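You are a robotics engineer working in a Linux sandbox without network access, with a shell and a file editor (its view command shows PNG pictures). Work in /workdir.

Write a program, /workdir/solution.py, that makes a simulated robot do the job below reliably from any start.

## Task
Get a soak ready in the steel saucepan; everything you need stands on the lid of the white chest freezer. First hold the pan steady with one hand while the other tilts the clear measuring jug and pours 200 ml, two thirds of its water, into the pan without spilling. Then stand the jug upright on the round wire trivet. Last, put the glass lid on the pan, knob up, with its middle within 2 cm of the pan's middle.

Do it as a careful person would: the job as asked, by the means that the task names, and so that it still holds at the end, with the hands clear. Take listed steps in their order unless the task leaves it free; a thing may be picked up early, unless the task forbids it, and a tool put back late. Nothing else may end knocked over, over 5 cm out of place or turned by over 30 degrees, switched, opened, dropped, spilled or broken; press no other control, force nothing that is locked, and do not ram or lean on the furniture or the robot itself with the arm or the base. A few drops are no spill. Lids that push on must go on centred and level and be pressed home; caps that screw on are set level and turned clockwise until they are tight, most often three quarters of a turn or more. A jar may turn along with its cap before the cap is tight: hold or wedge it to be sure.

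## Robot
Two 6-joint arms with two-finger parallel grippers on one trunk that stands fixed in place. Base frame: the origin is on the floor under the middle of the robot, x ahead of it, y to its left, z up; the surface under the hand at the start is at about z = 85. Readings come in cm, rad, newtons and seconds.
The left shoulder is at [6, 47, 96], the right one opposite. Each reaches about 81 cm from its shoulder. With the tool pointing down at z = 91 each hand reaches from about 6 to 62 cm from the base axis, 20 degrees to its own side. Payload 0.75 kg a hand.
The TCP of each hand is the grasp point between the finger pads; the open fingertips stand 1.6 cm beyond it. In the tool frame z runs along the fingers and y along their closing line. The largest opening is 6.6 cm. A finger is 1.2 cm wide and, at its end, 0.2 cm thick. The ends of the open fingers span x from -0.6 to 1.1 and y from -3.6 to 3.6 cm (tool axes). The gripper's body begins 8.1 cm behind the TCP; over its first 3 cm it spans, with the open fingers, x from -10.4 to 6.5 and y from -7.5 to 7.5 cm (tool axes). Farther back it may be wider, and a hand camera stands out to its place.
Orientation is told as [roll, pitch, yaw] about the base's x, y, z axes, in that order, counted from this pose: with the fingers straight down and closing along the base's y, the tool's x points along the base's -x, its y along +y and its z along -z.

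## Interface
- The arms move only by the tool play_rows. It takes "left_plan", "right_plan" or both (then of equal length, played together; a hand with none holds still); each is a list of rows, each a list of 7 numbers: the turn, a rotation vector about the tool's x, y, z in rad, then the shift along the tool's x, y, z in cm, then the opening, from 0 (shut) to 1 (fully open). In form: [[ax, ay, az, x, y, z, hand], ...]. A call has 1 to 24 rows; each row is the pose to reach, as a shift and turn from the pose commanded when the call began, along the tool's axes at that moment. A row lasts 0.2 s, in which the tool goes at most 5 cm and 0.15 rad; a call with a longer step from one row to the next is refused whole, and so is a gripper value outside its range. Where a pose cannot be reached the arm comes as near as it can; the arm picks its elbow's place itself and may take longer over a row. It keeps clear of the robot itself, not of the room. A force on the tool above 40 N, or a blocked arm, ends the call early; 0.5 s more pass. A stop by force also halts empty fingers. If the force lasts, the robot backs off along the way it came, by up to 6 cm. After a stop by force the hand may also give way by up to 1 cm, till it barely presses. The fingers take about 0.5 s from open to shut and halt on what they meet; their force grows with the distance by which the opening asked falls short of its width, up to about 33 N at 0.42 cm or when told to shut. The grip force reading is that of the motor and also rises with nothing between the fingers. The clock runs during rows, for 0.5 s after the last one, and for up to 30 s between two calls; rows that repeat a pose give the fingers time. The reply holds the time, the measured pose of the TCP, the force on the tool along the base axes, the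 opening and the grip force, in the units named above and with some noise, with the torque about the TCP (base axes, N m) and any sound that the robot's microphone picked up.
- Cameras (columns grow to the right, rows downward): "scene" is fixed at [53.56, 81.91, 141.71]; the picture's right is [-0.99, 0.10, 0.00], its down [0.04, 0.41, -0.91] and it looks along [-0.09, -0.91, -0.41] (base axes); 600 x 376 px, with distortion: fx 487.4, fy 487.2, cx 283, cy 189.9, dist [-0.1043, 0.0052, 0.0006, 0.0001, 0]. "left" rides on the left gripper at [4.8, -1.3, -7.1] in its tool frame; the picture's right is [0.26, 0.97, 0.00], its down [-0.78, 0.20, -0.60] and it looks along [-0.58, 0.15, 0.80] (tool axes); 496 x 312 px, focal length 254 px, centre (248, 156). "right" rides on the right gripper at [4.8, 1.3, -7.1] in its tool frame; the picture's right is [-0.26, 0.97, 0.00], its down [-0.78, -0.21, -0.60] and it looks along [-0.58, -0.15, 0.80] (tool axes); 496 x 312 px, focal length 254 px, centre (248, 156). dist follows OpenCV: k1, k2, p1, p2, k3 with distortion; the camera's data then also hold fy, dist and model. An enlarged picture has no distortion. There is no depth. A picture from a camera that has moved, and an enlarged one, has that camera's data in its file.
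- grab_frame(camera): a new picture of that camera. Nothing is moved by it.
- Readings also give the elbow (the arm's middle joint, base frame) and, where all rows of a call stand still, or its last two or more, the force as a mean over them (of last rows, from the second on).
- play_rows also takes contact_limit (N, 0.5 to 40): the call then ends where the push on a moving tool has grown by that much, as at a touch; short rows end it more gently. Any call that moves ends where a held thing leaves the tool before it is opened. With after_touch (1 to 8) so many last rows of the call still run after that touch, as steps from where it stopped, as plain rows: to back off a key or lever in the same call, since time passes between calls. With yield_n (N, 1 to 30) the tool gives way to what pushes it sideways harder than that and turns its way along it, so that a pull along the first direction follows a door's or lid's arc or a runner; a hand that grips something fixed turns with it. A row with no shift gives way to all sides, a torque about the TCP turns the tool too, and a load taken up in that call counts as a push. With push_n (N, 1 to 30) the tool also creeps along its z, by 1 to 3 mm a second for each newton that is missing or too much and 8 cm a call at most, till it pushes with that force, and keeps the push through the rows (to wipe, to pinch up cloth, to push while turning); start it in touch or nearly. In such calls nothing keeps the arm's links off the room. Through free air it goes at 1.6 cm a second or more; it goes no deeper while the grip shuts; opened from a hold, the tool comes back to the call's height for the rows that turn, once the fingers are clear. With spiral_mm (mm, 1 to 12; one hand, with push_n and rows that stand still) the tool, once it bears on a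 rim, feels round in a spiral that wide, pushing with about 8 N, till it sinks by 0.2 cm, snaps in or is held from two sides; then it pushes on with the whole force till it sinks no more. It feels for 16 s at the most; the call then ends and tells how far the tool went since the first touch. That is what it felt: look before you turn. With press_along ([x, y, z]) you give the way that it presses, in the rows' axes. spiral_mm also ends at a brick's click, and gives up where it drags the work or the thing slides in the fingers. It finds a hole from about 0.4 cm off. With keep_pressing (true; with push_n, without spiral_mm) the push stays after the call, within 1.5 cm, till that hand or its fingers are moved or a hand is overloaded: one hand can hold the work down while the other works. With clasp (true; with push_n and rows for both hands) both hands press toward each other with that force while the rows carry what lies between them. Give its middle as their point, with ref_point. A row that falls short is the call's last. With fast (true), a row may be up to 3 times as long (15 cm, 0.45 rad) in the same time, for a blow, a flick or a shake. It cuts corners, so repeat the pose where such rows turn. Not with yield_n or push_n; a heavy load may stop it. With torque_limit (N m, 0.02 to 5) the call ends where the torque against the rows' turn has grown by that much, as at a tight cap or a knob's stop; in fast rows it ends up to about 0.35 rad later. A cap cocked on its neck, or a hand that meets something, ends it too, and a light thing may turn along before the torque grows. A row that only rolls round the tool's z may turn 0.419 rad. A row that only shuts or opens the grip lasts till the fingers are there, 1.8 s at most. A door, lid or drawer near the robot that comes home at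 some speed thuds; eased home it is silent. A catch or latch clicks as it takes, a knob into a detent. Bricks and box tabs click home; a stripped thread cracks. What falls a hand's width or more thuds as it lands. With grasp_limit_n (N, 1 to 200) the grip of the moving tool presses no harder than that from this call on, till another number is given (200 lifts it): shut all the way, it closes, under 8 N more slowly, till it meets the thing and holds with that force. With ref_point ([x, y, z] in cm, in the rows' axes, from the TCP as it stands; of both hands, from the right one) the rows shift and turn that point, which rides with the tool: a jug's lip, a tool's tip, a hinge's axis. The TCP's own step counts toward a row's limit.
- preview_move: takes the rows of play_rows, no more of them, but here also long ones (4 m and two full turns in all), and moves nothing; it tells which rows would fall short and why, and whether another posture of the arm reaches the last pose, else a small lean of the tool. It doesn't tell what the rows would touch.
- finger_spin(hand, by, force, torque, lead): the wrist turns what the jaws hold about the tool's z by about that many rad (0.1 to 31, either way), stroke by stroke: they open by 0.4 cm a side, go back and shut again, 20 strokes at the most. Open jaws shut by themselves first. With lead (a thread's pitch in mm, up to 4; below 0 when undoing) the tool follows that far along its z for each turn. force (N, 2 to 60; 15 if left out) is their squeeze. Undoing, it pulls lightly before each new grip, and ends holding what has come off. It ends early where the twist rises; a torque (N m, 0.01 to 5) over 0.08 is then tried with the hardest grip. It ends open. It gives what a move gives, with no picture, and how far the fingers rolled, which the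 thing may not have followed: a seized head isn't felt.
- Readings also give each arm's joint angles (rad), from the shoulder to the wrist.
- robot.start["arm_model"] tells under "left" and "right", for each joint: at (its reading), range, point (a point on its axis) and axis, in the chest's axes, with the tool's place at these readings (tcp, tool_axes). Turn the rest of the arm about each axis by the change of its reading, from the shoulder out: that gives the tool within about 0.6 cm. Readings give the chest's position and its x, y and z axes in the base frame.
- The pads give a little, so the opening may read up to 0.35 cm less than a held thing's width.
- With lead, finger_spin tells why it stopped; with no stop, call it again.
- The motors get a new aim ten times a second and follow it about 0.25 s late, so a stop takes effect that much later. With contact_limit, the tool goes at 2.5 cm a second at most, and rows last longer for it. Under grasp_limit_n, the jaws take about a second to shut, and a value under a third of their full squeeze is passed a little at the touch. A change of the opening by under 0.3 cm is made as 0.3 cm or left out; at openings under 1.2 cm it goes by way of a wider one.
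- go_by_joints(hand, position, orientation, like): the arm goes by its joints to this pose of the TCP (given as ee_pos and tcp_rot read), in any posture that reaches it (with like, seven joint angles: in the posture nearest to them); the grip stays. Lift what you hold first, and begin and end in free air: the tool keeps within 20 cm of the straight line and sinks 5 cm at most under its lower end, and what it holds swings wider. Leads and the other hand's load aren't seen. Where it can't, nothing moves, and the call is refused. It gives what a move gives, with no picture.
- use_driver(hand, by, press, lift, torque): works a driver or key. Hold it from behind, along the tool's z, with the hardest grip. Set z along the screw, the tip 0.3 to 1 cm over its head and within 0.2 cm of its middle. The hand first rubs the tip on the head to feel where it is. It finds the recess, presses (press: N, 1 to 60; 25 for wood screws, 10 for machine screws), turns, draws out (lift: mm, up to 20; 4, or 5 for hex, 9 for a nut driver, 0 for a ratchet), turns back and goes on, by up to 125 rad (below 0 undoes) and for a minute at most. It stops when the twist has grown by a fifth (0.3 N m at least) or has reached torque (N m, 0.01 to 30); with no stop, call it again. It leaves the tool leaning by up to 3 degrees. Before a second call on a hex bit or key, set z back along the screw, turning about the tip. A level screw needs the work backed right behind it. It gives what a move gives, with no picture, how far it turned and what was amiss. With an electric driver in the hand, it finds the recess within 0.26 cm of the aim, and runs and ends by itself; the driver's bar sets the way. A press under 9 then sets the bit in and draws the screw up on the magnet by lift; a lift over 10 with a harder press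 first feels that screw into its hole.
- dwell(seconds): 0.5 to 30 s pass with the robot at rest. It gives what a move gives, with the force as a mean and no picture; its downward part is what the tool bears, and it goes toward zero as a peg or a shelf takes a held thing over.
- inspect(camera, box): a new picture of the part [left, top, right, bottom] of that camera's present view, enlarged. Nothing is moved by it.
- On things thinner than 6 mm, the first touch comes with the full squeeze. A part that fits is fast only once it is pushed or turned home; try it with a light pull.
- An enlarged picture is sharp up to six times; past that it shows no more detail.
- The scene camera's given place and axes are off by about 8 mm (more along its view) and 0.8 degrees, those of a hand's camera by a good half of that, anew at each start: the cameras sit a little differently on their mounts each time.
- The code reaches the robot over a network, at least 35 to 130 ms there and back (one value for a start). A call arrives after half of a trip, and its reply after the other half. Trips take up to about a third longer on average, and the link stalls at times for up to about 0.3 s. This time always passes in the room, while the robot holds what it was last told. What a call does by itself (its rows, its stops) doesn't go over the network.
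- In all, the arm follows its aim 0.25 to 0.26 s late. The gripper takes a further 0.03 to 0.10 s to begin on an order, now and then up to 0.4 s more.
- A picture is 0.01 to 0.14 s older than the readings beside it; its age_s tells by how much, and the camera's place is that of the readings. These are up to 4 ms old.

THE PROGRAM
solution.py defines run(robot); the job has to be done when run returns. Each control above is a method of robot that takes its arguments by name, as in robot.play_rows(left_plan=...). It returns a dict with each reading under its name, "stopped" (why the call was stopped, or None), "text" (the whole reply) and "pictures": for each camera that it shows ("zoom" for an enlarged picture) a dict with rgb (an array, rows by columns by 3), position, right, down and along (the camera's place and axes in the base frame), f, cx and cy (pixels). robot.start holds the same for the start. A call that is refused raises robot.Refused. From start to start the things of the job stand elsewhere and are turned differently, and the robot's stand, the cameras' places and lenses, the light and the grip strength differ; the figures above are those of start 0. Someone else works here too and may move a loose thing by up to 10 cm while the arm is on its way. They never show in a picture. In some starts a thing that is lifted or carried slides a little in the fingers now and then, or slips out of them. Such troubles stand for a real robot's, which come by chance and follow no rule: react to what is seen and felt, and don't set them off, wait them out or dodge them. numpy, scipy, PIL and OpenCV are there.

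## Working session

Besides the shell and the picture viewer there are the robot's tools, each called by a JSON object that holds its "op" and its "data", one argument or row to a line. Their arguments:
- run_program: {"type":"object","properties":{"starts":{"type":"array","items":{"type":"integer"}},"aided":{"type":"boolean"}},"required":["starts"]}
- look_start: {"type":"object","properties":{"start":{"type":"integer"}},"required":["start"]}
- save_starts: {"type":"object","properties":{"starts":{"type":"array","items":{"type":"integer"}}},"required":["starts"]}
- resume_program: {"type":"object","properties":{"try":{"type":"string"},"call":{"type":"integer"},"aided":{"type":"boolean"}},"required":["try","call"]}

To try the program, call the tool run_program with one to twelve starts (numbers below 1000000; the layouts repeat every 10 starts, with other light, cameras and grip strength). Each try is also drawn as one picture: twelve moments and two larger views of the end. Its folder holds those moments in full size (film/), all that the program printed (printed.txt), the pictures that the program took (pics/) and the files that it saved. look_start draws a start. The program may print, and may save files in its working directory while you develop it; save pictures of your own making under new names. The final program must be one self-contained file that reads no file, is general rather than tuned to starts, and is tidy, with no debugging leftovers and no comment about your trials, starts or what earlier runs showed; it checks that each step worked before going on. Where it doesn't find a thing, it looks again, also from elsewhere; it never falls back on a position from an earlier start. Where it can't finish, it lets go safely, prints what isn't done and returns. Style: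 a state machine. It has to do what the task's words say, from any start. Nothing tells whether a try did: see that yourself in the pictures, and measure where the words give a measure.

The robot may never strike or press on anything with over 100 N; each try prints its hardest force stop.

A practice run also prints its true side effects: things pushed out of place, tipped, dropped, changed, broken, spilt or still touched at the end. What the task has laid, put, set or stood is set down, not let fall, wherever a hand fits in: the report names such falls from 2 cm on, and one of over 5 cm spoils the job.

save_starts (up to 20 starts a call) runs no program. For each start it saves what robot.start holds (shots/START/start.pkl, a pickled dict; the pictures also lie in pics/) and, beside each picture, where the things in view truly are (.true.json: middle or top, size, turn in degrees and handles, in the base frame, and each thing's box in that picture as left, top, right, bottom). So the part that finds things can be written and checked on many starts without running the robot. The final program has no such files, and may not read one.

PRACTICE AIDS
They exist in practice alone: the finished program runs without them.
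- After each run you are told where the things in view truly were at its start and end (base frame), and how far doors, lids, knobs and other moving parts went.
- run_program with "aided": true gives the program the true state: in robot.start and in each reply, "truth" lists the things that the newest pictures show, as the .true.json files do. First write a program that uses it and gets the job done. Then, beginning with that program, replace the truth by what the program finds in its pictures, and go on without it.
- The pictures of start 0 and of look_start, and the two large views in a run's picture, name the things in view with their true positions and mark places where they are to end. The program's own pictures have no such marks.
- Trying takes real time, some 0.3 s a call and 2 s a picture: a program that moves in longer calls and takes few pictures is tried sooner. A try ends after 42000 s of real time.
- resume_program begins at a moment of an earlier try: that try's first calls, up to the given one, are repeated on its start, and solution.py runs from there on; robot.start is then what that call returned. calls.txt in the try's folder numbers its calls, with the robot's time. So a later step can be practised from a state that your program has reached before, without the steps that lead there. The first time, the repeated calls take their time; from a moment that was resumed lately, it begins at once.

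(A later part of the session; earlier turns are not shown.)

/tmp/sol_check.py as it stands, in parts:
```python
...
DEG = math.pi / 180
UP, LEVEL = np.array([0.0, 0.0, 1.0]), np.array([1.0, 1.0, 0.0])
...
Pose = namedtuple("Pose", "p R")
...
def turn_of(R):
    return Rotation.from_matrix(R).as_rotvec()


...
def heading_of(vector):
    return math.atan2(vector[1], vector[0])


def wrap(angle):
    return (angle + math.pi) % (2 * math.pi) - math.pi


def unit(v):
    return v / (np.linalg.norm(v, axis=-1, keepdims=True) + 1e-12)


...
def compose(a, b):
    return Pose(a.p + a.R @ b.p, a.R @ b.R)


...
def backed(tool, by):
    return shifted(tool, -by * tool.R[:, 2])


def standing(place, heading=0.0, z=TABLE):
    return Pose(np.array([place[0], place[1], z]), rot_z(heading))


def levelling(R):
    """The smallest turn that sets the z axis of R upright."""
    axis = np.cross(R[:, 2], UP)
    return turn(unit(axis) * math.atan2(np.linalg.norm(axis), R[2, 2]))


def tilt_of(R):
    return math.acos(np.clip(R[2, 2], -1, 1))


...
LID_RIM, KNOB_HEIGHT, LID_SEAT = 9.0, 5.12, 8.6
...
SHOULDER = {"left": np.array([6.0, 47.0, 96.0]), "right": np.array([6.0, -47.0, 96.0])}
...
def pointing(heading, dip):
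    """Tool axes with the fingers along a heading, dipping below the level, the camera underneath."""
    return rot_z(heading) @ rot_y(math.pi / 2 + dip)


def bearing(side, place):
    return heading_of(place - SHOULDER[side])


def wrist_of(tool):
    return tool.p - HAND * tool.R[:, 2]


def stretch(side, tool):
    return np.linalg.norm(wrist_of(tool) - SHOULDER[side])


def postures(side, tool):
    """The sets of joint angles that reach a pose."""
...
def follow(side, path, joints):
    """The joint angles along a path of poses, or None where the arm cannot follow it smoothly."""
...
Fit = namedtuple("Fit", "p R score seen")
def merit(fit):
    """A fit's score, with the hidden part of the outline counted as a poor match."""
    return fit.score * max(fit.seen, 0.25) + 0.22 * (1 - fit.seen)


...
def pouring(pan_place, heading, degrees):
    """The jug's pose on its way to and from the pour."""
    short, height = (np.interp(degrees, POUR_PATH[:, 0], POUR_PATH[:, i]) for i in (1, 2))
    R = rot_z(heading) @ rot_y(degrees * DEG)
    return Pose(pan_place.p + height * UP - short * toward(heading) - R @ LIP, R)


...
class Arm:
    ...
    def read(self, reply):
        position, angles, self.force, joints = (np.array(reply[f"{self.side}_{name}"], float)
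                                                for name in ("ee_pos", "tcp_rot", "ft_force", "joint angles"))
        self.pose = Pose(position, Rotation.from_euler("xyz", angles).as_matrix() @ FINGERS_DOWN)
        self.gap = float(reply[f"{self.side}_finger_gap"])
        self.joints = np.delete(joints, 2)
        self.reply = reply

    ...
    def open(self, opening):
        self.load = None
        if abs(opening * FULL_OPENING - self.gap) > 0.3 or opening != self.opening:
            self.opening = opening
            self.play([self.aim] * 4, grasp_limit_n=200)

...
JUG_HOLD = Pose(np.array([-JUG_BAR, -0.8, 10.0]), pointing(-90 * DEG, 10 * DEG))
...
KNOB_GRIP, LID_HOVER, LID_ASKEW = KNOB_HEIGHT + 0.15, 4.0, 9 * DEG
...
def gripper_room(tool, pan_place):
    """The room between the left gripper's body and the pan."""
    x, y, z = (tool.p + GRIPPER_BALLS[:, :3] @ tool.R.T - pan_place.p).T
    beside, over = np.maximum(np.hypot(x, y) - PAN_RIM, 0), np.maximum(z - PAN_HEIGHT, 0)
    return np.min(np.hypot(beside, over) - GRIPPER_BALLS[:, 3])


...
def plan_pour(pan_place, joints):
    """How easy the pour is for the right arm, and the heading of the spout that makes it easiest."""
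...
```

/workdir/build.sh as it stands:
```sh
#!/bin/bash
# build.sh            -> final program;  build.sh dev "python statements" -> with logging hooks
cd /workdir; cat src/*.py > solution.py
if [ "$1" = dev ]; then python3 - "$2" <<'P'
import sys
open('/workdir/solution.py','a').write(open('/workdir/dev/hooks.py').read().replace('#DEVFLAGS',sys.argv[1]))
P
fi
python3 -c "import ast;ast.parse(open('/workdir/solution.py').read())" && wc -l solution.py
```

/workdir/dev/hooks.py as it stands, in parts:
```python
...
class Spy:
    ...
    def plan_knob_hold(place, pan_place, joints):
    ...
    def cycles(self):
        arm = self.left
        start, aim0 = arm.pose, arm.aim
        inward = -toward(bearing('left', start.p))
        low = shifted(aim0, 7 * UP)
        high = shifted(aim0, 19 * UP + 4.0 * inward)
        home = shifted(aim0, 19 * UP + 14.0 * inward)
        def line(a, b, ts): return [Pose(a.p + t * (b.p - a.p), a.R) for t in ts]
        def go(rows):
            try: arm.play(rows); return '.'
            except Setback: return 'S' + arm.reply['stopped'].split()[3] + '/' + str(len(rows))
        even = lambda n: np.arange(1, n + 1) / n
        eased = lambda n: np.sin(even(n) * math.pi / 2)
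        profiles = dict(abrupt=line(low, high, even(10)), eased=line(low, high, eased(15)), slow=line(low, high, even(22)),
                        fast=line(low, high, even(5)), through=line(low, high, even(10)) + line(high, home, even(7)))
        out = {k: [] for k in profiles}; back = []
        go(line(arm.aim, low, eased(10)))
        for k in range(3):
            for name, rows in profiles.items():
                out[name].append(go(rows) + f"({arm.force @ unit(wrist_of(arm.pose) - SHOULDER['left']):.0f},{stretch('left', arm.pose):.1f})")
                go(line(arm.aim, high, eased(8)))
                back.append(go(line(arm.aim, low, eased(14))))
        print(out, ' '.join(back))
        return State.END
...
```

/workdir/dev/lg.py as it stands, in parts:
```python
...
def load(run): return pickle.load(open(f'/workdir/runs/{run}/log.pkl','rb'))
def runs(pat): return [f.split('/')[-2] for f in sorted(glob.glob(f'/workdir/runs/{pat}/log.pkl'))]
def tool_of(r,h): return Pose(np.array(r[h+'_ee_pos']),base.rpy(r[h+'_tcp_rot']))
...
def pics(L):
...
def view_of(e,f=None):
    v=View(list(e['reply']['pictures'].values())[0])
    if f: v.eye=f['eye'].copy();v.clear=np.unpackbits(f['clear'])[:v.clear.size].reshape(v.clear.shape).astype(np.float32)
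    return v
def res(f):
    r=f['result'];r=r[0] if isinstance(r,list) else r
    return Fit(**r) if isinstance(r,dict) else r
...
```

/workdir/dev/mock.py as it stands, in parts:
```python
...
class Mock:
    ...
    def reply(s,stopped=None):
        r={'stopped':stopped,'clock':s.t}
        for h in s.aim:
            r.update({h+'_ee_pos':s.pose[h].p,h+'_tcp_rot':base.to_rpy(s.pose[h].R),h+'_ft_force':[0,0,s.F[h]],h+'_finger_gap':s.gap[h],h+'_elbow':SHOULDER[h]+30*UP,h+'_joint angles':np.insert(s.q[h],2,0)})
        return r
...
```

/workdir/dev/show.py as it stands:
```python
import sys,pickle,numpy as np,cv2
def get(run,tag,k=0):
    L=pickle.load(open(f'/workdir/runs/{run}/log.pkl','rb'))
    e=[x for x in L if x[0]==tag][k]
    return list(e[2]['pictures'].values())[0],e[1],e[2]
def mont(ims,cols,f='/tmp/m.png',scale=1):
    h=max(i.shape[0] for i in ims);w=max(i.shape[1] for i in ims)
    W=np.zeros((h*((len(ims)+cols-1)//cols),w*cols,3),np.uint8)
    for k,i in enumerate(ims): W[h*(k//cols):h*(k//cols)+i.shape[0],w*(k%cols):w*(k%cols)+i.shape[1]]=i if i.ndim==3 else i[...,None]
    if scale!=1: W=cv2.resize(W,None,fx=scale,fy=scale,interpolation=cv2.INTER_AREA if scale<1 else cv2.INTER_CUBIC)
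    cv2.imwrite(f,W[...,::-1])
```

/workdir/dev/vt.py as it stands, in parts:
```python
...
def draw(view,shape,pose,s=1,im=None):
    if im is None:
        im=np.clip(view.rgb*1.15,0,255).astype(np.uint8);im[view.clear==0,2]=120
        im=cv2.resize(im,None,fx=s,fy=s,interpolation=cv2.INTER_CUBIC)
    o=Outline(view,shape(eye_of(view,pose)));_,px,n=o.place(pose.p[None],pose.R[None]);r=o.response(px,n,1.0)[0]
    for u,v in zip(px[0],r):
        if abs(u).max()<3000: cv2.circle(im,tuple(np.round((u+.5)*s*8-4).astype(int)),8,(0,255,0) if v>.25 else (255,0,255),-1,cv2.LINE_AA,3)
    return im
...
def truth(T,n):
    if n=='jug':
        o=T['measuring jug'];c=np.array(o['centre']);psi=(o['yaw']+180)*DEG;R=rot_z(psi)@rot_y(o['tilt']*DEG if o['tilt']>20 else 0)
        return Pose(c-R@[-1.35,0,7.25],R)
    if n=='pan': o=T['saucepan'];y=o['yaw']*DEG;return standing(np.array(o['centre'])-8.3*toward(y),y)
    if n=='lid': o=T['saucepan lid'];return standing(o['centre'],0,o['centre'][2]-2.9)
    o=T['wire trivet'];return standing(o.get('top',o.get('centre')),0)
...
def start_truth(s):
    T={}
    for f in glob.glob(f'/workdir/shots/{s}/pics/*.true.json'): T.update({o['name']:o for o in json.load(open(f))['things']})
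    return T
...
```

```bash
cd /workdir; cat > /tmp/cy.py <<'E'
import sys;sys.path.insert(0,'/workdir/dev')
from lg import *
for run in runs(sys.argv[1]):
    print(run)
    L=[e for e in load(run) if e['kind']=='call' and e['name']=='play_rows' and 'left_plan' in e['kw']]
    for e in [e for e in L if e['state']=='TAKE_LID'][-1:]+[e for e in L if e['state']=='PLACE_LID'][:int(sys.argv[2])]:
        r=e['reply'];t=tool_of(r,'left');F=np.array(r['left_ft_force']);rad=unit(wrist_of(t)-SHOULDER['left'])
        print(' ',e['n'],len(e['kw']['left_plan']),t.p,f"st {stretch('left',t):.1f} F {F} rad {F@rad:.0f}",np.delete(r['left_joint angles'],2),(r['stopped'] or '')[:18])
E
python3 /tmp/cy.py '030*' 7
python3 - <<'E'
s=open('dev/hooks.py').read()
s=s.replace("""                go(line(arm.aim, high, eased(8)))
                back.append(go(line(arm.aim, low, eased(14))))""","""                back.append(reset())""")
s=s.replace("""        go(line(arm.aim, low, eased(10)))
""","""        def reset():
            r = ''
            for _ in range(6):
                r += go(line(arm.aim, low, eased(20)))
                if r[-1] == '.': break
            return r
        back.append(reset())
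""")
s=s.replace("except Setback: return 'S' + arm.reply['stopped'].split()[3] + '/' + str(len(rows))","except Setback as s: return 'S' + str(s).split()[8] + '/' + str(len(rows))")
open('dev/hooks.py','w').write(s)
E
./build.sh dev "DEV.update(lid_only=1,hold=(20,57.5),cycles=1)"
```

```text
030_start310
  25 7 [72.57 13.55 90.38] st 58.0 F [-21.6   8.5   5.4] rad -23 [ 0.33  1.07  0.79  1.4   0.56 -1.54] 
  26 10 [72.54 13.54 92.69] st 58.5 F [ -0.8  -0.7 -11.7] rad -1 [ 0.33  1.04  0.72  1.16  0.59 -1.27] 
  27 10 [72.18 13.59 92.09] st 58.4 F [-4.6  2.2 -1.1] rad -5 [ 0.33  1.04  0.73  1.14  0.61 -1.25] stopped in row 3 (
  28 8 [71.54 13.87 90.8 ] st 58.3 F [-4.3  1.5  0.4] rad -5 [ 0.33  1.03  0.75  1.08  0.63 -1.17] stopped in row 3 (
  29 14 [73.01 13.43 98.71] st 60.6 F [ 1.7 -1.7 -1.5] rad 2 [ 0.33  1.15  0.27  0.76  0.84 -0.74] 
030_start316
  28 7 [70.16 10.18 89.41] st 57.4 F [ 5.7 -2.  -0.8] rad 6 [ 0.39  1.04  0.84  1.36  0.51 -1.54] 
  29 10 [70.01 10.23 90.39] st 58.1 F [ 15.2  -6.9 -20.8] rad 16 [ 0.39  1.03  0.77  1.1   0.57 -1.24] 
  30 10 [69.79 10.3  90.06] st 58.0 F [-3.2  1.5 -0.1] rad -4 [ 0.39  1.03  0.78  1.08  0.58 -1.23] stopped in row 3 (
  31 8 [69.11 10.7  90.33] st 57.9 F [-26.8  11.9   3.6] rad -29 [ 0.39  1.    0.8   0.99  0.61 -1.13] stopped in row 3 (
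  32 14 [70.46 10.14 98.82] st 60.3 F [ 8.9 -2.8  0.2] rad 9 [ 0.39  1.08  0.38  0.7   0.84 -0.74] 
030_start400
  25 7 [72.67 13.52 90.45] st 58.0 F [-14.5   4.7   5.4] rad -15 [ 0.33  1.07  0.79  1.4   0.54 -1.55] 
  26 10 [72.81 13.43 93.87] st 58.6 F [-7.2  2.4  0.3] rad -8 [ 0.33  1.04  0.7   1.16  0.59 -1.27] stopped in row 10 
  27 8 [ 69.42  14.95 108.44] st 58.6 F [-2.5 -0.8 -9.2] rad -5 [ 0.32  0.77  0.71  0.85  0.75 -0.88] 
  28 14 [72.8  13.6  99.45] st 59.3 F [-20.4   7.3   1.7] rad -21 [ 0.33  0.99  0.61  0.99  0.65 -1.06] 
  29 15 [ 69.51  14.92 109.06] st 57.8 F [20.  -7.2 -2. ] rad 19 [ 0.32  0.73  0.8   0.97  0.67 -1.04] 
  30 8 [ 69.49  14.94 109.11] st 57.8 F [17.6 -6.4 -2.6] rad 17 [ 0.32  0.73  0.8   0.97  0.67 -1.04] 
  31 14 [72.79 13.53 99.53] st 58.7 F [-13.9   5.7   3.2] rad -14 [ 0.33  0.96  0.7   1.16  0.59 -1.27] 
  32 22 [ 69.57  14.92 108.47] st 57.9 F [-0.7 -2.3 -8.2] rad -3 [ 0.32  0.74  0.79  0.97  0.68 -1.03] 
030_start406
  27 7 [69.8  10.66 89.42] st 57.7 F [15.  -6.6 -0.1] rad 16 [ 0.36  1.06  0.81  1.38  0.62 -1.6 ] 
  28 10 [69.8  10.71 93.  ] st 58.3 F [ -1.1   0.4 -12.1] rad -2 [ 0.36  1.02  0.74  1.16  0.67 -1.33] 
  29 10 [69.39 10.84 92.09] st 58.2 F [-22.1   8.3  -1.7] rad -24 [ 0.36  1.02  0.76  1.13  0.68 -1.31] stopped in row 3 (
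  30 8 [68.9  11.22 91.31] st 58.1 F [-22.    8.1   0.6] rad -23 [ 0.36  1.02  0.76  1.07  0.71 -1.23] stopped in row 3 (
  31 14 [70.07 10.73 99.26] st 60.3 F [-26.    8.6  -3.5] rad -28 [ 0.36  1.08  0.38  0.82  0.89 -0.87] 
1736 solution.py
```

```bash
cd /workdir; cat > /tmp/kh.py <<'E'
import sys;sys.path.insert(0,'/workdir/dev')
from vt import *
joints=np.array([1.038,0.169,1.049,0,1.934,1.037])
cases={}
for s in range(10):
    T=start_truth(s);cases[s]=(truth(T,'lid'),truth(T,'pan'))
cases['406']=(standing([70.4,11.5]),standing([53.7,2.6],math.pi))
for k,(l,p) in cases.items():
    l=standing(l.p)
    hold,m=plan_knob_hold(l,p,joints);t=compose(l,hold)
    print(k,l.p[:2],p.p[:2],f"dip {math.asin(-t.R[2,2])/DEG:.0f} aside {wrap(heading_of(t.R[:,2])-bearing('left',l.p))/DEG:.0f} st {stretch('left',t):.1f} margin {m:.1f} room {gripper_room(t,p):.1f} q5 {abs(postures('left',t)[0][4]):.2f}")
    if len(sys.argv)>1 and str(k) in sys.argv[1:]:
        for dip in range(20,46,5):
            row=''
            for aside in range(-40,41,10):
                hold=Pose(KNOB_GRIP*UP,pointing(bearing('left',l.p)+aside*DEG,dip*DEG))
                path=[compose(l,backed(hold,by)) for by in (12,9,6,3,0)]
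                f=follow('left',path[::2],joints)
                row+=f" | {stretch('left',path[-1]):.1f} r{min(gripper_room(t,p) for t in path):4.1f} q{np.abs(f[:,4]).min() if f is not None else -1:5.2f}"
            print('  ',dip,row)
E
python3 /tmp/kh.py 0 4 406
```

```text
0 [72.1 14. ] [47.  12.2] dip 30 aside -15 st 57.5 margin 2.5 room 4.9 q5 0.42
   20  | 60.7 r 6.6 q-1.00 | 58.4 r 4.8 q 0.66 | 56.6 r 2.6 q 0.43 | 55.5 r 0.4 q 0.22 | 55.1 r-0.5 q 0.06 | 55.5 r-1.5 q 0.22 | 56.6 r-1.5 q 0.43 | 58.4 r-1.5 q 0.66 | 60.7 r-1.5 q-1.00
   25  | 61.2 r 6.6 q-1.00 | 59.0 r 5.0 q 0.69 | 57.3 r 3.0 q 0.45 | 56.2 r 1.6 q 0.23 | 55.8 r 0.8 q 0.05 | 56.2 r-1.5 q 0.23 | 57.3 r-1.5 q 0.45 | 59.0 r-1.5 q 0.69 | 61.2 r-1.5 q-1.00
   30  | 61.8 r 6.6 q-1.00 | 59.7 r 5.2 q 0.72 | 58.1 r 3.7 q 0.48 | 57.1 r 2.4 q 0.26 | 56.7 r 1.5 q 0.06 | 57.1 r-0.8 q 0.26 | 58.1 r-1.5 q 0.48 | 59.7 r-1.5 q 0.72 | 61.8 r-1.2 q-1.00
   35  | 62.5 r 6.7 q-1.00 | 60.5 r 5.5 q-1.00 | 59.1 r 4.4 q 0.55 | 58.1 r 3.4 q 0.35 | 57.8 r 2.2 q 0.24 | 58.1 r 0.2 q 0.35 | 59.1 r-0.1 q 0.55 | 60.5 r-0.1 q-1.00 | 62.5 r 0.0 q-1.00
   40  | 63.3 r 6.8 q-1.00 | 61.5 r 5.9 q-1.00 | 60.2 r 5.0 q 0.67 | 59.3 r 4.4 q 0.50 | 59.0 r 3.1 q 0.43 | 59.3 r 1.7 q 0.50 | 60.2 r 0.8 q 0.67 | 61.5 r 0.8 q-1.00 | 63.3 r 1.6 q-1.00
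   45  | 64.3 r 6.9 q-1.00 | 62.6 r 6.3 q-1.00 | 61.4 r 5.6 q-1.00 | 60.6 r 5.2 q-1.00 | 60.3 r 4.0 q 0.63 | 60.6 r 2.6 q-1.00 | 61.4 r 1.9 q-1.00 | 62.6 r 1.9 q-1.00 | 64.3 r 2.6 q-1.00
1 [70.8 18.1] [47.  12.3] dip 30 aside -15 st 54.6 margin 2.5 room 4.5 q5 0.34
2 [71.9 20.4] [47.   7.2] dip 30 aside -15 st 54.7 margin 2.5 room 9.0 q5 0.35
3 [68.2 14.4] [47.   7.2] dip 35 aside -15 st 54.9 margin 2.5 room 3.2 q5 0.41
4 [67.9 15.4] [47.  12.2] dip 40 aside -30 st 57.2 margin 2.5 room 2.5 q5 0.75
   20  | 56.4 r 3.5 q 0.85 | 54.1 r 2.2 q 0.65 | 52.3 r 0.4 q 0.46 | 51.1 r-1.4 q 0.29 | 50.7 r-1.8 q 0.21 | 51.1 r-1.9 q 0.29 | 52.3 r-2.1 q 0.46 | 54.1 r-2.2 q 0.65 | 56.4 r-2.2 q 0.85
   25  | 56.9 r 3.5 q 0.85 | 54.6 r 2.2 q 0.63 | 52.9 r 0.6 q 0.42 | 51.8 r-0.7 q 0.22 | 51.5 r-1.3 q 0.07 | 51.8 r-1.5 q 0.22 | 52.9 r-1.5 q 0.42 | 54.6 r-1.5 q 0.63 | 56.9 r-1.5 q 0.85
   30  | 57.5 r 3.4 q 0.86 | 55.4 r 2.2 q 0.64 | 53.7 r 0.9 q 0.43 | 52.7 r-0.0 q 0.22 | 52.4 r-0.4 q 0.00 | 52.7 r-1.5 q 0.22 | 53.7 r-1.5 q 0.43 | 55.4 r-1.5 q 0.64 | 57.5 r-1.5 q 0.86
   35  | 58.2 r 3.4 q 0.90 | 56.2 r 2.3 q 0.68 | 54.7 r 1.5 q 0.48 | 53.8 r 0.7 q 0.28 | 53.4 r 0.5 q 0.15 | 53.8 r-1.4 q 0.28 | 54.7 r-1.5 q 0.48 | 56.2 r-1.5 q 0.68 | 58.2 r-1.5 q 0.90
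   40  | 59.0 r 3.5 q 0.97 | 57.2 r 2.5 q 0.75 | 55.8 r 1.9 q 0.56 | 55.0 r 1.5 q 0.40 | 54.7 r 1.1 q 0.33 | 55.0 r-0.5 q 0.40 | 55.8 r-0.9 q 0.56 | 57.2 r-1.3 q 0.75 | 59.0 r-0.8 q 0.97
   45  | 60.0 r 3.6 q 1.06 | 58.3 r 2.7 q 0.85 | 57.1 r 2.2 q 0.68 | 56.3 r 2.1 q 0.55 | 56.0 r 1.9 q 0.51 | 56.3 r 0.4 q 0.55 | 57.1 r-0.7 q 0.68 | 58.3 r-1.0 q 0.85 | 60.0 r-0.5 q 1.06
5 [72.1 22.9] [47.  12.2] dip 40 aside 0 st 55.5 margin 2.5 room 7.6 q5 0.41
6 [70.4 11.5] [47.   2.2] dip 20 aside -15 st 55.6 margin 2.5 room 6.0 q5 0.33
7 [70.  26.1] [47.  12.3] dip 45 aside 0 st 53.9 margin 2.5 room 7.6 q5 0.46
8 [69. 27.] [47.  12.2] dip 45 aside 0 st 52.7 margin 2.5 room 7.3 q5 0.42
9 [69.4 17.8] [47.   7.2] dip 40 aside 0 st 55.0 margin 2.5 room 5.2 q5 0.39
406 [70.4 11.5] [53.7  2.6] dip 20 aside -30 st 58.1 margin 2.1 room 3.3 q5 0.66
   20  | 60.4 r 4.9 q-1.00 | 58.1 r 3.3 q 0.66 | 56.3 r 1.7 q 0.43 | 55.2 r 0.2 q 0.23 | 54.8 r-1.3 q 0.08 | 55.2 r-2.3 q 0.23 | 56.3 r-2.3 q 0.43 | 58.1 r-2.3 q 0.66 | 60.4 r-2.3 q-1.00
   25  | 60.9 r 4.8 q-1.00 | 58.6 r 3.2 q 0.68 | 56.9 r 1.6 q 0.45 | 55.9 r 0.3 q 0.23 | 55.5 r-1.1 q 0.06 | 55.9 r-1.6 q 0.23 | 56.9 r-1.6 q 0.45 | 58.6 r-1.6 q 0.68 | 60.9 r-1.8 q-1.00
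   30  | 61.5 r 4.6 q-1.00 | 59.3 r 3.0 q 0.71 | 57.7 r 1.6 q 0.48 | 56.7 r 0.3 q 0.25 | 56.4 r-0.7 q 0.05 | 56.7 r-1.3 q 0.25 | 57.7 r-1.4 q 0.48 | 59.3 r-1.5 q 0.71 | 61.5 r-1.5 q-1.00
   35  | 62.2 r 4.4 q-1.00 | 60.2 r 2.9 q 0.77 | 58.7 r 1.5 q 0.55 | 57.8 r 0.4 q 0.34 | 57.5 r-0.5 q 0.24 | 57.8 r-0.9 q 0.34 | 58.7 r-0.9 q 0.55 | 60.2 r-1.5 q 0.77 | 62.2 r-1.5 q-1.00
   40  | 63.0 r 4.2 q-1.00 | 61.2 r 2.8 q-1.00 | 59.8 r 1.6 q 0.66 | 59.0 r 0.6 q 0.49 | 58.7 r-0.1 q 0.42 | 59.0 r-0.4 q 0.49 | 59.8 r-0.3 q 0.66 | 61.2 r-1.5 q-1.00 | 63.0 r-1.5 q-1.00
   45  | 63.9 r 4.1 q-1.00 | 62.3 r 2.8 q-1.00 | 61.0 r 1.7 q-1.00 | 60.3 r 0.9 q 0.67 | 60.0 r 0.3 q 0.62 | 60.3 r 0.2 q 0.67 | 61.0 r 0.2 q-1.00 | 62.3 r-1.4 q-1.00 | 63.9 r-1.4 q-1.00
```

```bash
cd /workdir; cat > /tmp/pp.py <<'E'
import sys;sys.path.insert(0,'/workdir/dev')
from vt import *
joints=np.array([1.056,0.426,0.66,0.002,2.068,1.054])
for p in ([47,2.2],[47,7.2],[47,12.2],[48,13],[50,14],[54,12],[47,20],[53,19]):
    pl=standing(p,math.pi);e,h=plan_pour(pl,joints)
    path=[compose(pouring(pl,h,d),JUG_HOLD) for d in range(0,81,10)]
    f=follow('right',path,joints)
    print(p,f"ease {e:.2f} head {(h-bearing('right',pl.p))/DEG:.0f}",'st',np.array([stretch('right',t) for t in path]).round(1),'' if f is None else ('q5',np.abs(f[:,4]).min().round(2),'lee',round(min(map(leeway,f)),2)))
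pl=standing([47,12.2],math.pi)
for a in range(24,73,4):
    h=bearing('right',pl.p)+a*DEG
    path=[compose(pouring(pl,h,d),JUG_HOLD) for d in range(0,81,10)]
    f=follow('right',path,joints)
    print(a,'st',np.array([stretch('right',t) for t in path]).round(1),'' if f is None else ('q5',np.abs(f[:,4]).round(2),'lee',round(min(map(leeway,f)),2)))
E
python3 /tmp/pp.py; python3 - <<'E'
import sys;sys.path.insert(0,'/workdir/dev')
from lg import *
for run in runs('02[1-3]*')+runs('01[5-9]*')+runs('020*'):
    for e in load(run):
        if e['kind']=='call' and e['state']=='POUR' and e['name']=='play_rows' and 'right_plan' in e['kw']:
            r=e['reply'];t=tool_of(r,'right');F=np.array(r['right_ft_force']);rad=unit(wrist_of(t)-SHOULDER['right'])
            if stretch('right',t)>55: print(run,e['n'],len(e['kw']['right_plan']),f"st {stretch('right',t):.1f} |F| {np.linalg.norm(F):.0f} rad {F@rad:.0f}")
E
```

```text
[47, 2.2] ease 1.00 head 44 st [31.  32.4 34.3 36.8 39.9 43.3 45.  47.1 49.4] ('q5', np.float64(0.76), 'lee', np.float64(0.46))
[47, 7.2] ease 1.00 head 44 st [34.6 36.1 37.9 40.4 43.5 47.  48.7 50.7 53. ] ('q5', np.float64(0.76), 'lee', np.float64(0.53))
[47, 12.2] ease 0.73 head 48 st [39.7 40.9 42.5 44.7 47.4 50.6 52.1 54.  56.1] ('q5', np.float64(0.65), 'lee', np.float64(0.53))
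[48, 13] ease 0.50 head 48 st [40.8 42.1 43.7 45.8 48.6 51.7 53.3 55.2 57.3] ('q5', np.float64(0.64), 'lee', np.float64(0.47))
[50, 14] ease 0.21 head 68 st [51.6 51.9 52.3 52.9 53.8 54.9 55.5 56.4 57.5] ('q5', np.float64(0.16), 'lee', np.float64(0.08))
[54, 12] ease 0.03 head 64 st [50.2 50.7 51.4 52.3 53.6 55.1 56.  57.1 58.4] ('q5', np.float64(0.24), 'lee', np.float64(0.01))
[47, 20] ease -1.00 head 72 st [56.8 56.9 57.2 57.5 58.  58.8 59.2 59.9 60.7] 
[53, 19] ease -1.00 head 72 st [59.  59.2 59.5 59.8 60.4 61.2 61.6 62.2 63.1] 
24 st [37.5 39.6 42.2 45.6 49.8 54.3 56.4 58.9 61.7] 
28 st [37.  39.  41.5 44.9 48.9 53.3 55.4 57.9 60.6] ('q5', array([1.14, 1.17, 1.21, 1.26, 1.33, 1.39, 1.43, 1.46, 1.49]), 'lee', np.float64(0.15))
32 st [36.9 38.8 41.2 44.3 48.2 52.5 54.5 56.9 59.5] ('q5', array([1.03, 1.06, 1.1 , 1.16, 1.22, 1.29, 1.33, 1.37, 1.4 ]), 'lee', np.float64(0.32))
36 st [37.1 38.9 41.1 44.1 47.7 51.8 53.7 56.  58.5] ('q5', array([0.93, 0.95, 0.99, 1.05, 1.12, 1.19, 1.24, 1.28, 1.31]), 'lee', np.float64(0.4))
40 st [37.6 39.3 41.3 44.  47.4 51.2 53.  55.2 57.6] ('q5', array([0.83, 0.85, 0.88, 0.94, 1.02, 1.09, 1.14, 1.18, 1.22]), 'lee', np.float64(0.45))
44 st [38.5 39.9 41.8 44.2 47.3 50.8 52.5 54.5 56.8] ('q5', array([0.74, 0.74, 0.78, 0.83, 0.91, 0.99, 1.04, 1.09, 1.13]), 'lee', np.float64(0.5))
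48 st [39.7 40.9 42.5 44.7 47.4 50.6 52.1 54.  56.1] ('q5', array([0.65, 0.65, 0.67, 0.73, 0.81, 0.89, 0.95, 1.  , 1.04]), 'lee', np.float64(0.53))
52 st [41.1 42.1 43.5 45.3 47.7 50.5 51.9 53.6 55.5] ('q5', array([0.56, 0.55, 0.57, 0.62, 0.71, 0.79, 0.85, 0.9 , 0.95]), 'lee', np.float64(0.19))
56 st [42.7 43.6 44.7 46.2 48.2 50.6 51.8 53.3 55.1] ('q5', array([0.48, 0.46, 0.47, 0.52, 0.6 , 0.69, 0.75, 0.8 , 0.85]), 'lee', np.float64(0.22))
60 st [44.6 45.2 46.1 47.3 48.9 50.9 51.9 53.2 54.7] ('q5', array([0.41, 0.38, 0.38, 0.42, 0.5 , 0.59, 0.65, 0.71, 0.76]), 'lee', np.float64(0.25))
64 st [46.6 47.  47.7 48.6 49.7 51.3 52.1 53.2 54.5] ('q5', array([0.36, 0.31, 0.3 , 0.33, 0.4 , 0.49, 0.55, 0.61, 0.66]), 'lee', np.float64(0.27))
68 st [48.7 49.  49.4 50.  50.8 51.9 52.5 53.3 54.4] ('q5', array([0.31, 0.26, 0.22, 0.23, 0.3 , 0.39, 0.46, 0.51, 0.57]), 'lee', np.float64(0.3))
72 st [51.  51.1 51.3 51.5 51.9 52.6 53.  53.6 54.5] ('q5', array([0.29, 0.23, 0.17, 0.15, 0.2 , 0.3 , 0.36, 0.42, 0.48]), 'lee', np.float64(0.34))
021_start120 54 5 st 56.8 |F| 26 rad -26
021_start121 53 5 st 56.7 |F| 28 rad -28
```

```bash
cd /workdir; cat > /tmp/lh.py <<'E'
import sys;sys.path.insert(0,'/workdir/dev')
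from lg import *
ims=[]
for run in sum((runs(p) for p in sys.argv[1:]),[]):
    L=load(run);seen=None;out=[]
    for e,fits in pics(L):
        if e['state']!='PLACE_LID' or e['name']!='grab_frame' or not fits: continue
        T=e['truth'];f=fits[-1]
        if f['shape']!='lid_band':
            continue
        pol=fits[0];seen=Fit(**pol['args'][0]);r=res(f);lev=levelling(seen.R)
        rel=lev@(r.p-seen.p)-LID_SEAT*UP
        tr=truth(T,'lid').p-truth(T,'pan').p-LID_SEAT*UP
        out.append(f"{rel.round(1)} true {tr.round(1)} t{tilt_of(lev@r.R)/DEG:.0f}/{T['saucepan lid'].get('tilt')} s{r.score:.2f} pan{(res(pol).p-seen.p).round(1)}")
        last=(e,f,r,seen)
    if out:
        print(run[:3],run[-3:],' || '.join(out[-2:]))
        e,f,r,seen=last;v=view_of(e,f);ims.append(draw(v,pan,seen,2,draw(v,lid_band,r,2)))
mont(ims[:4],2,scale=1.0)
E
python3 /tmp/lh.py '027*' '025*'
```

```text
027 310 [-1.1 -0.3  4.3] true [-0.5  0.7  3.4] t2/1 s0.64 pan[ 0.  -0.2  0.5] || [0.1 0.1 4. ] true [0.6 1.  3.1] t2/1 s0.63 pan[ 0.  -0.2  0.5]
027 400 [-0.8  0.9  7.8] true [-0.3  2.1  7. ] t5/3 s0.54 pan[-0.  -0.1  0. ] || [-0.1  0.3  3.7] true [0.4 1.2 2.8] t2/1 s0.62 pan[-0.1 -0.3  0.5]
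027 404 [-0.5 -0.1  4.2] true [-0.4  0.2  4.2] t1/1 s0.66 pan[-0.  -0.  -0.1] || [0.  0.1 3.9] true [0.  0.3 4. ] t1/1 s0.66 pan[-0.  -0.  -0.1]
027 406 [-0.7  0.2  3.8] true [-0.6  0.2  3.9] t1/0 s0.64 pan[-0.   0.  -0.1] || [ 0.1 -0.1  3.9] true [0.1 0.  3.9] t0/1 s0.62 pan[-0.   0.1 -0.1]
025 310 [-1.1  0.8  8.8] true [-0.6  1.6  8.1] t4/2 s0.57 pan[-0.1 -0.1  0.1] || [-0.1  0.3  3.7] true [0.3 0.9 3.1] t2/0 s0.63 pan[-0.  -0.3  0.4]
025 311 [-0.4 -0.4  7.6] true [-0.4  0.   7.5] t3/3 s0.62 pan[-0. -0.  0.] || [-0.2  0.1  3.9] true [-0.1  0.4  3.8] t1/1 s0.70 pan[-0. -0.  0.]
025 312 [-0.4 -0.   3.9] true [-0.3  0.4  3.8] t3/3 s0.64 pan[0. 0. 0.] || [0.1 0.  3.9] true [0.2 0.4 3.8] t3/4 s0.61 pan[-0.  0. -0.]
025 313 [-0.4  0.3  6.8] true [-0.6  0.6  6.9] t1/2 s0.56 pan[ 0.  -0.  -0.1] || [0.1 0.2 3.9] true [-0.1  0.4  4. ] t1/2 s0.59 pan[ 0.   0.  -0.1]
025 314 [ 1.1 -0.8  7.5] true [ 1.  -0.3  7.6] t4/3 s0.67 pan[-0.  -0.1 -0.1] || [-0.2  0.2  4.3] true [-0.2  0.8  4.2] t4/5 s0.65 pan[-0.  -0.1 -0.1]
025 315 [ 1.7 -0.4  8. ] true [ 1.4 -0.3  8.1] t5/4 s0.56 pan[-0.1  0.  -0.1] || [-0.3 -0.   3.8] true [-0.3  0.1  3.8] t1/2 s0.63 pan[-0.   0.  -0.1]
025 316 [ 0.5 -0.1  7.5] true [0.5 0.2 7.5] t3/3 s0.67 pan[-0.   0.  -0.1] || [-0.2  0.2  3.5] true [-0.1  0.5  3.5] t1/2 s0.66 pan[-0.   0.  -0.1]
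025 317 [-0.7 -1.1  4.2] true [-0.8 -0.8  4.1] t3/3 s0.62 pan[ 0. -0.  0.] || [0.1 0.  3.7] true [0.  0.2 3.7] t3/4 s0.61 pan[-0.  0. -0.]
025 318 [-0.3 -0.4  3.9] true [-0.3  0.1  3.9] t2/2 s0.69 pan[ 0.  -0.  -0.1] || [0.1 0.1 4.1] true [0.  0.6 4.2] t3/2 s0.62 pan[ 0.  -0.  -0.1]
025 319 [-0.9  0.1  6.2] true [-0.7  0.4  6.1] t2/1 s0.65 pan[-0. -0. -0.] || [0.1 0.3 3.7] true [0.2 0.3 3.7] t1/0 s0.62 pan[-0. -0. -0.]
025 323 [-0.7  0.3  6.5] true [-0.7  0.6  6.5] t3/3 s0.65 pan[ 0.  -0.1 -0. ] || [-0.3 -0.   3.6] true [-0.3  0.3  3.5] t2/2 s0.67 pan[ 0.  -0.1 -0. ]
025 327 [0.3 0.  7.4] true [0.2 0.6 7.4] t6/5 s0.58 pan[-0.1 -0.1 -0.1] || [-0.2  0.2  3.9] true [-0.1  0.6  3.9] t4/4 s0.59 pan[-0.  -0.1 -0.1]
```

View /tmp/m.png

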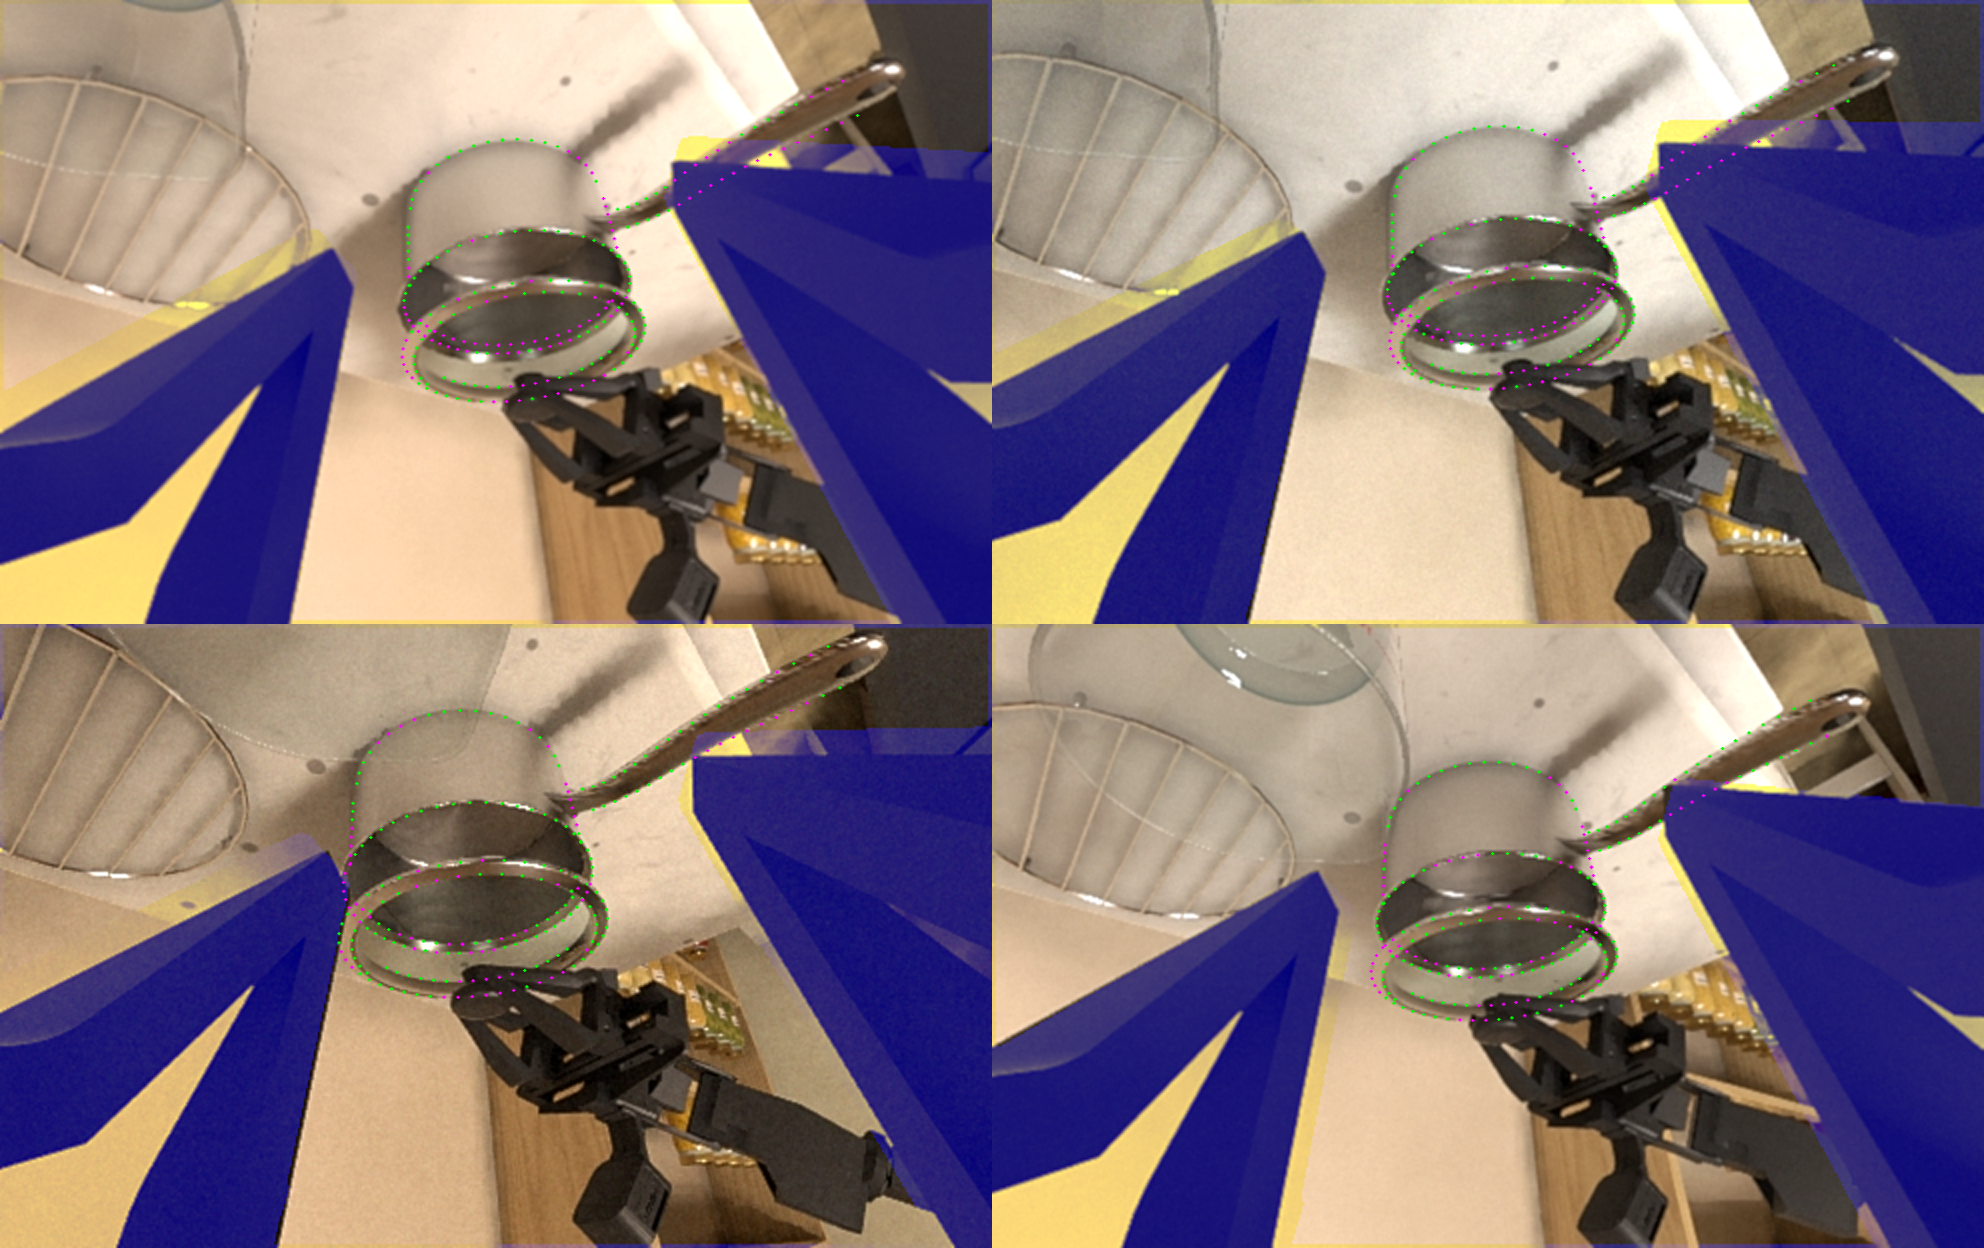

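```bash
cd /workdir; cat > /tmp/lp.py <<'E'
import sys;sys.path.insert(0,'/workdir/dev')
from lg import *
ims=[]
for run in sys.argv[1:]:
    for e,fits in pics(load(run)):
        if e['state']=='PLACE_LID' and e['name']=='grab_frame':
            v=view_of(e,fits[0]);t=truth(e['truth'],'pan')
            for f in fits:
                r=res(f);print(run,f['fn'],f['shape'],r.p-t.p,(turn_of(levelling(r.R))/DEG),f"head {heading_of(r.R[:,0])/DEG:.0f} s{r.score:.2f} seen {r.seen:.2f} merit {merit(r):.2f}")
                if f['shape']=='pan': ims.append(draw(v,pan,r,3)[150:800,300:1400])
            break
mont(ims,2,scale=0.9)
E
python3 /tmp/lp.py 027_start310 027_start400 025_start310
```

```text
027_start310 find_round round_pan [0.27 2.32 0.62] [-0.72 -0.14  0.  ] head 4 s0.52 seen 1.00 merit 0.52
027_start310 fit_turned pan [0.32 2.35 0.6 ] [-0.65  0.19  0.  ] head -179 s0.55 seen 0.89 merit 0.51
027_start310 fit_near pan [0.3  2.33 0.63] [-0.72  0.07  0.  ] head -179 s0.56 seen 0.89 merit 0.52
027_start400 find_round round_pan [0.15 2.   0.26] [-0.49 -0.79  0.  ] head 1 s0.53 seen 1.00 merit 0.53
027_start400 fit_turned pan [0.17 2.03 0.28] [-0.57 -0.7   0.  ] head -179 s0.56 seen 0.87 merit 0.51
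027_start400 fit_near pan [0.18 2.01 0.26] [-0.47 -0.69  0.  ] head -179 s0.56 seen 0.87 merit 0.52
025_start310 find_round round_pan [0.25 2.28 0.64] [-1.27 -0.04  0.  ] head -1 s0.52 seen 1.00 merit 0.52
025_start310 fit_turned pan [0.3  2.34 0.78] [-1.82  0.41  0.  ] head -179 s0.56 seen 0.94 merit 0.54
025_start310 fit_near pan [0.29 2.35 0.77] [-1.87  0.34  0.  ] head -179 s0.56 seen 0.94 merit 0.54
```

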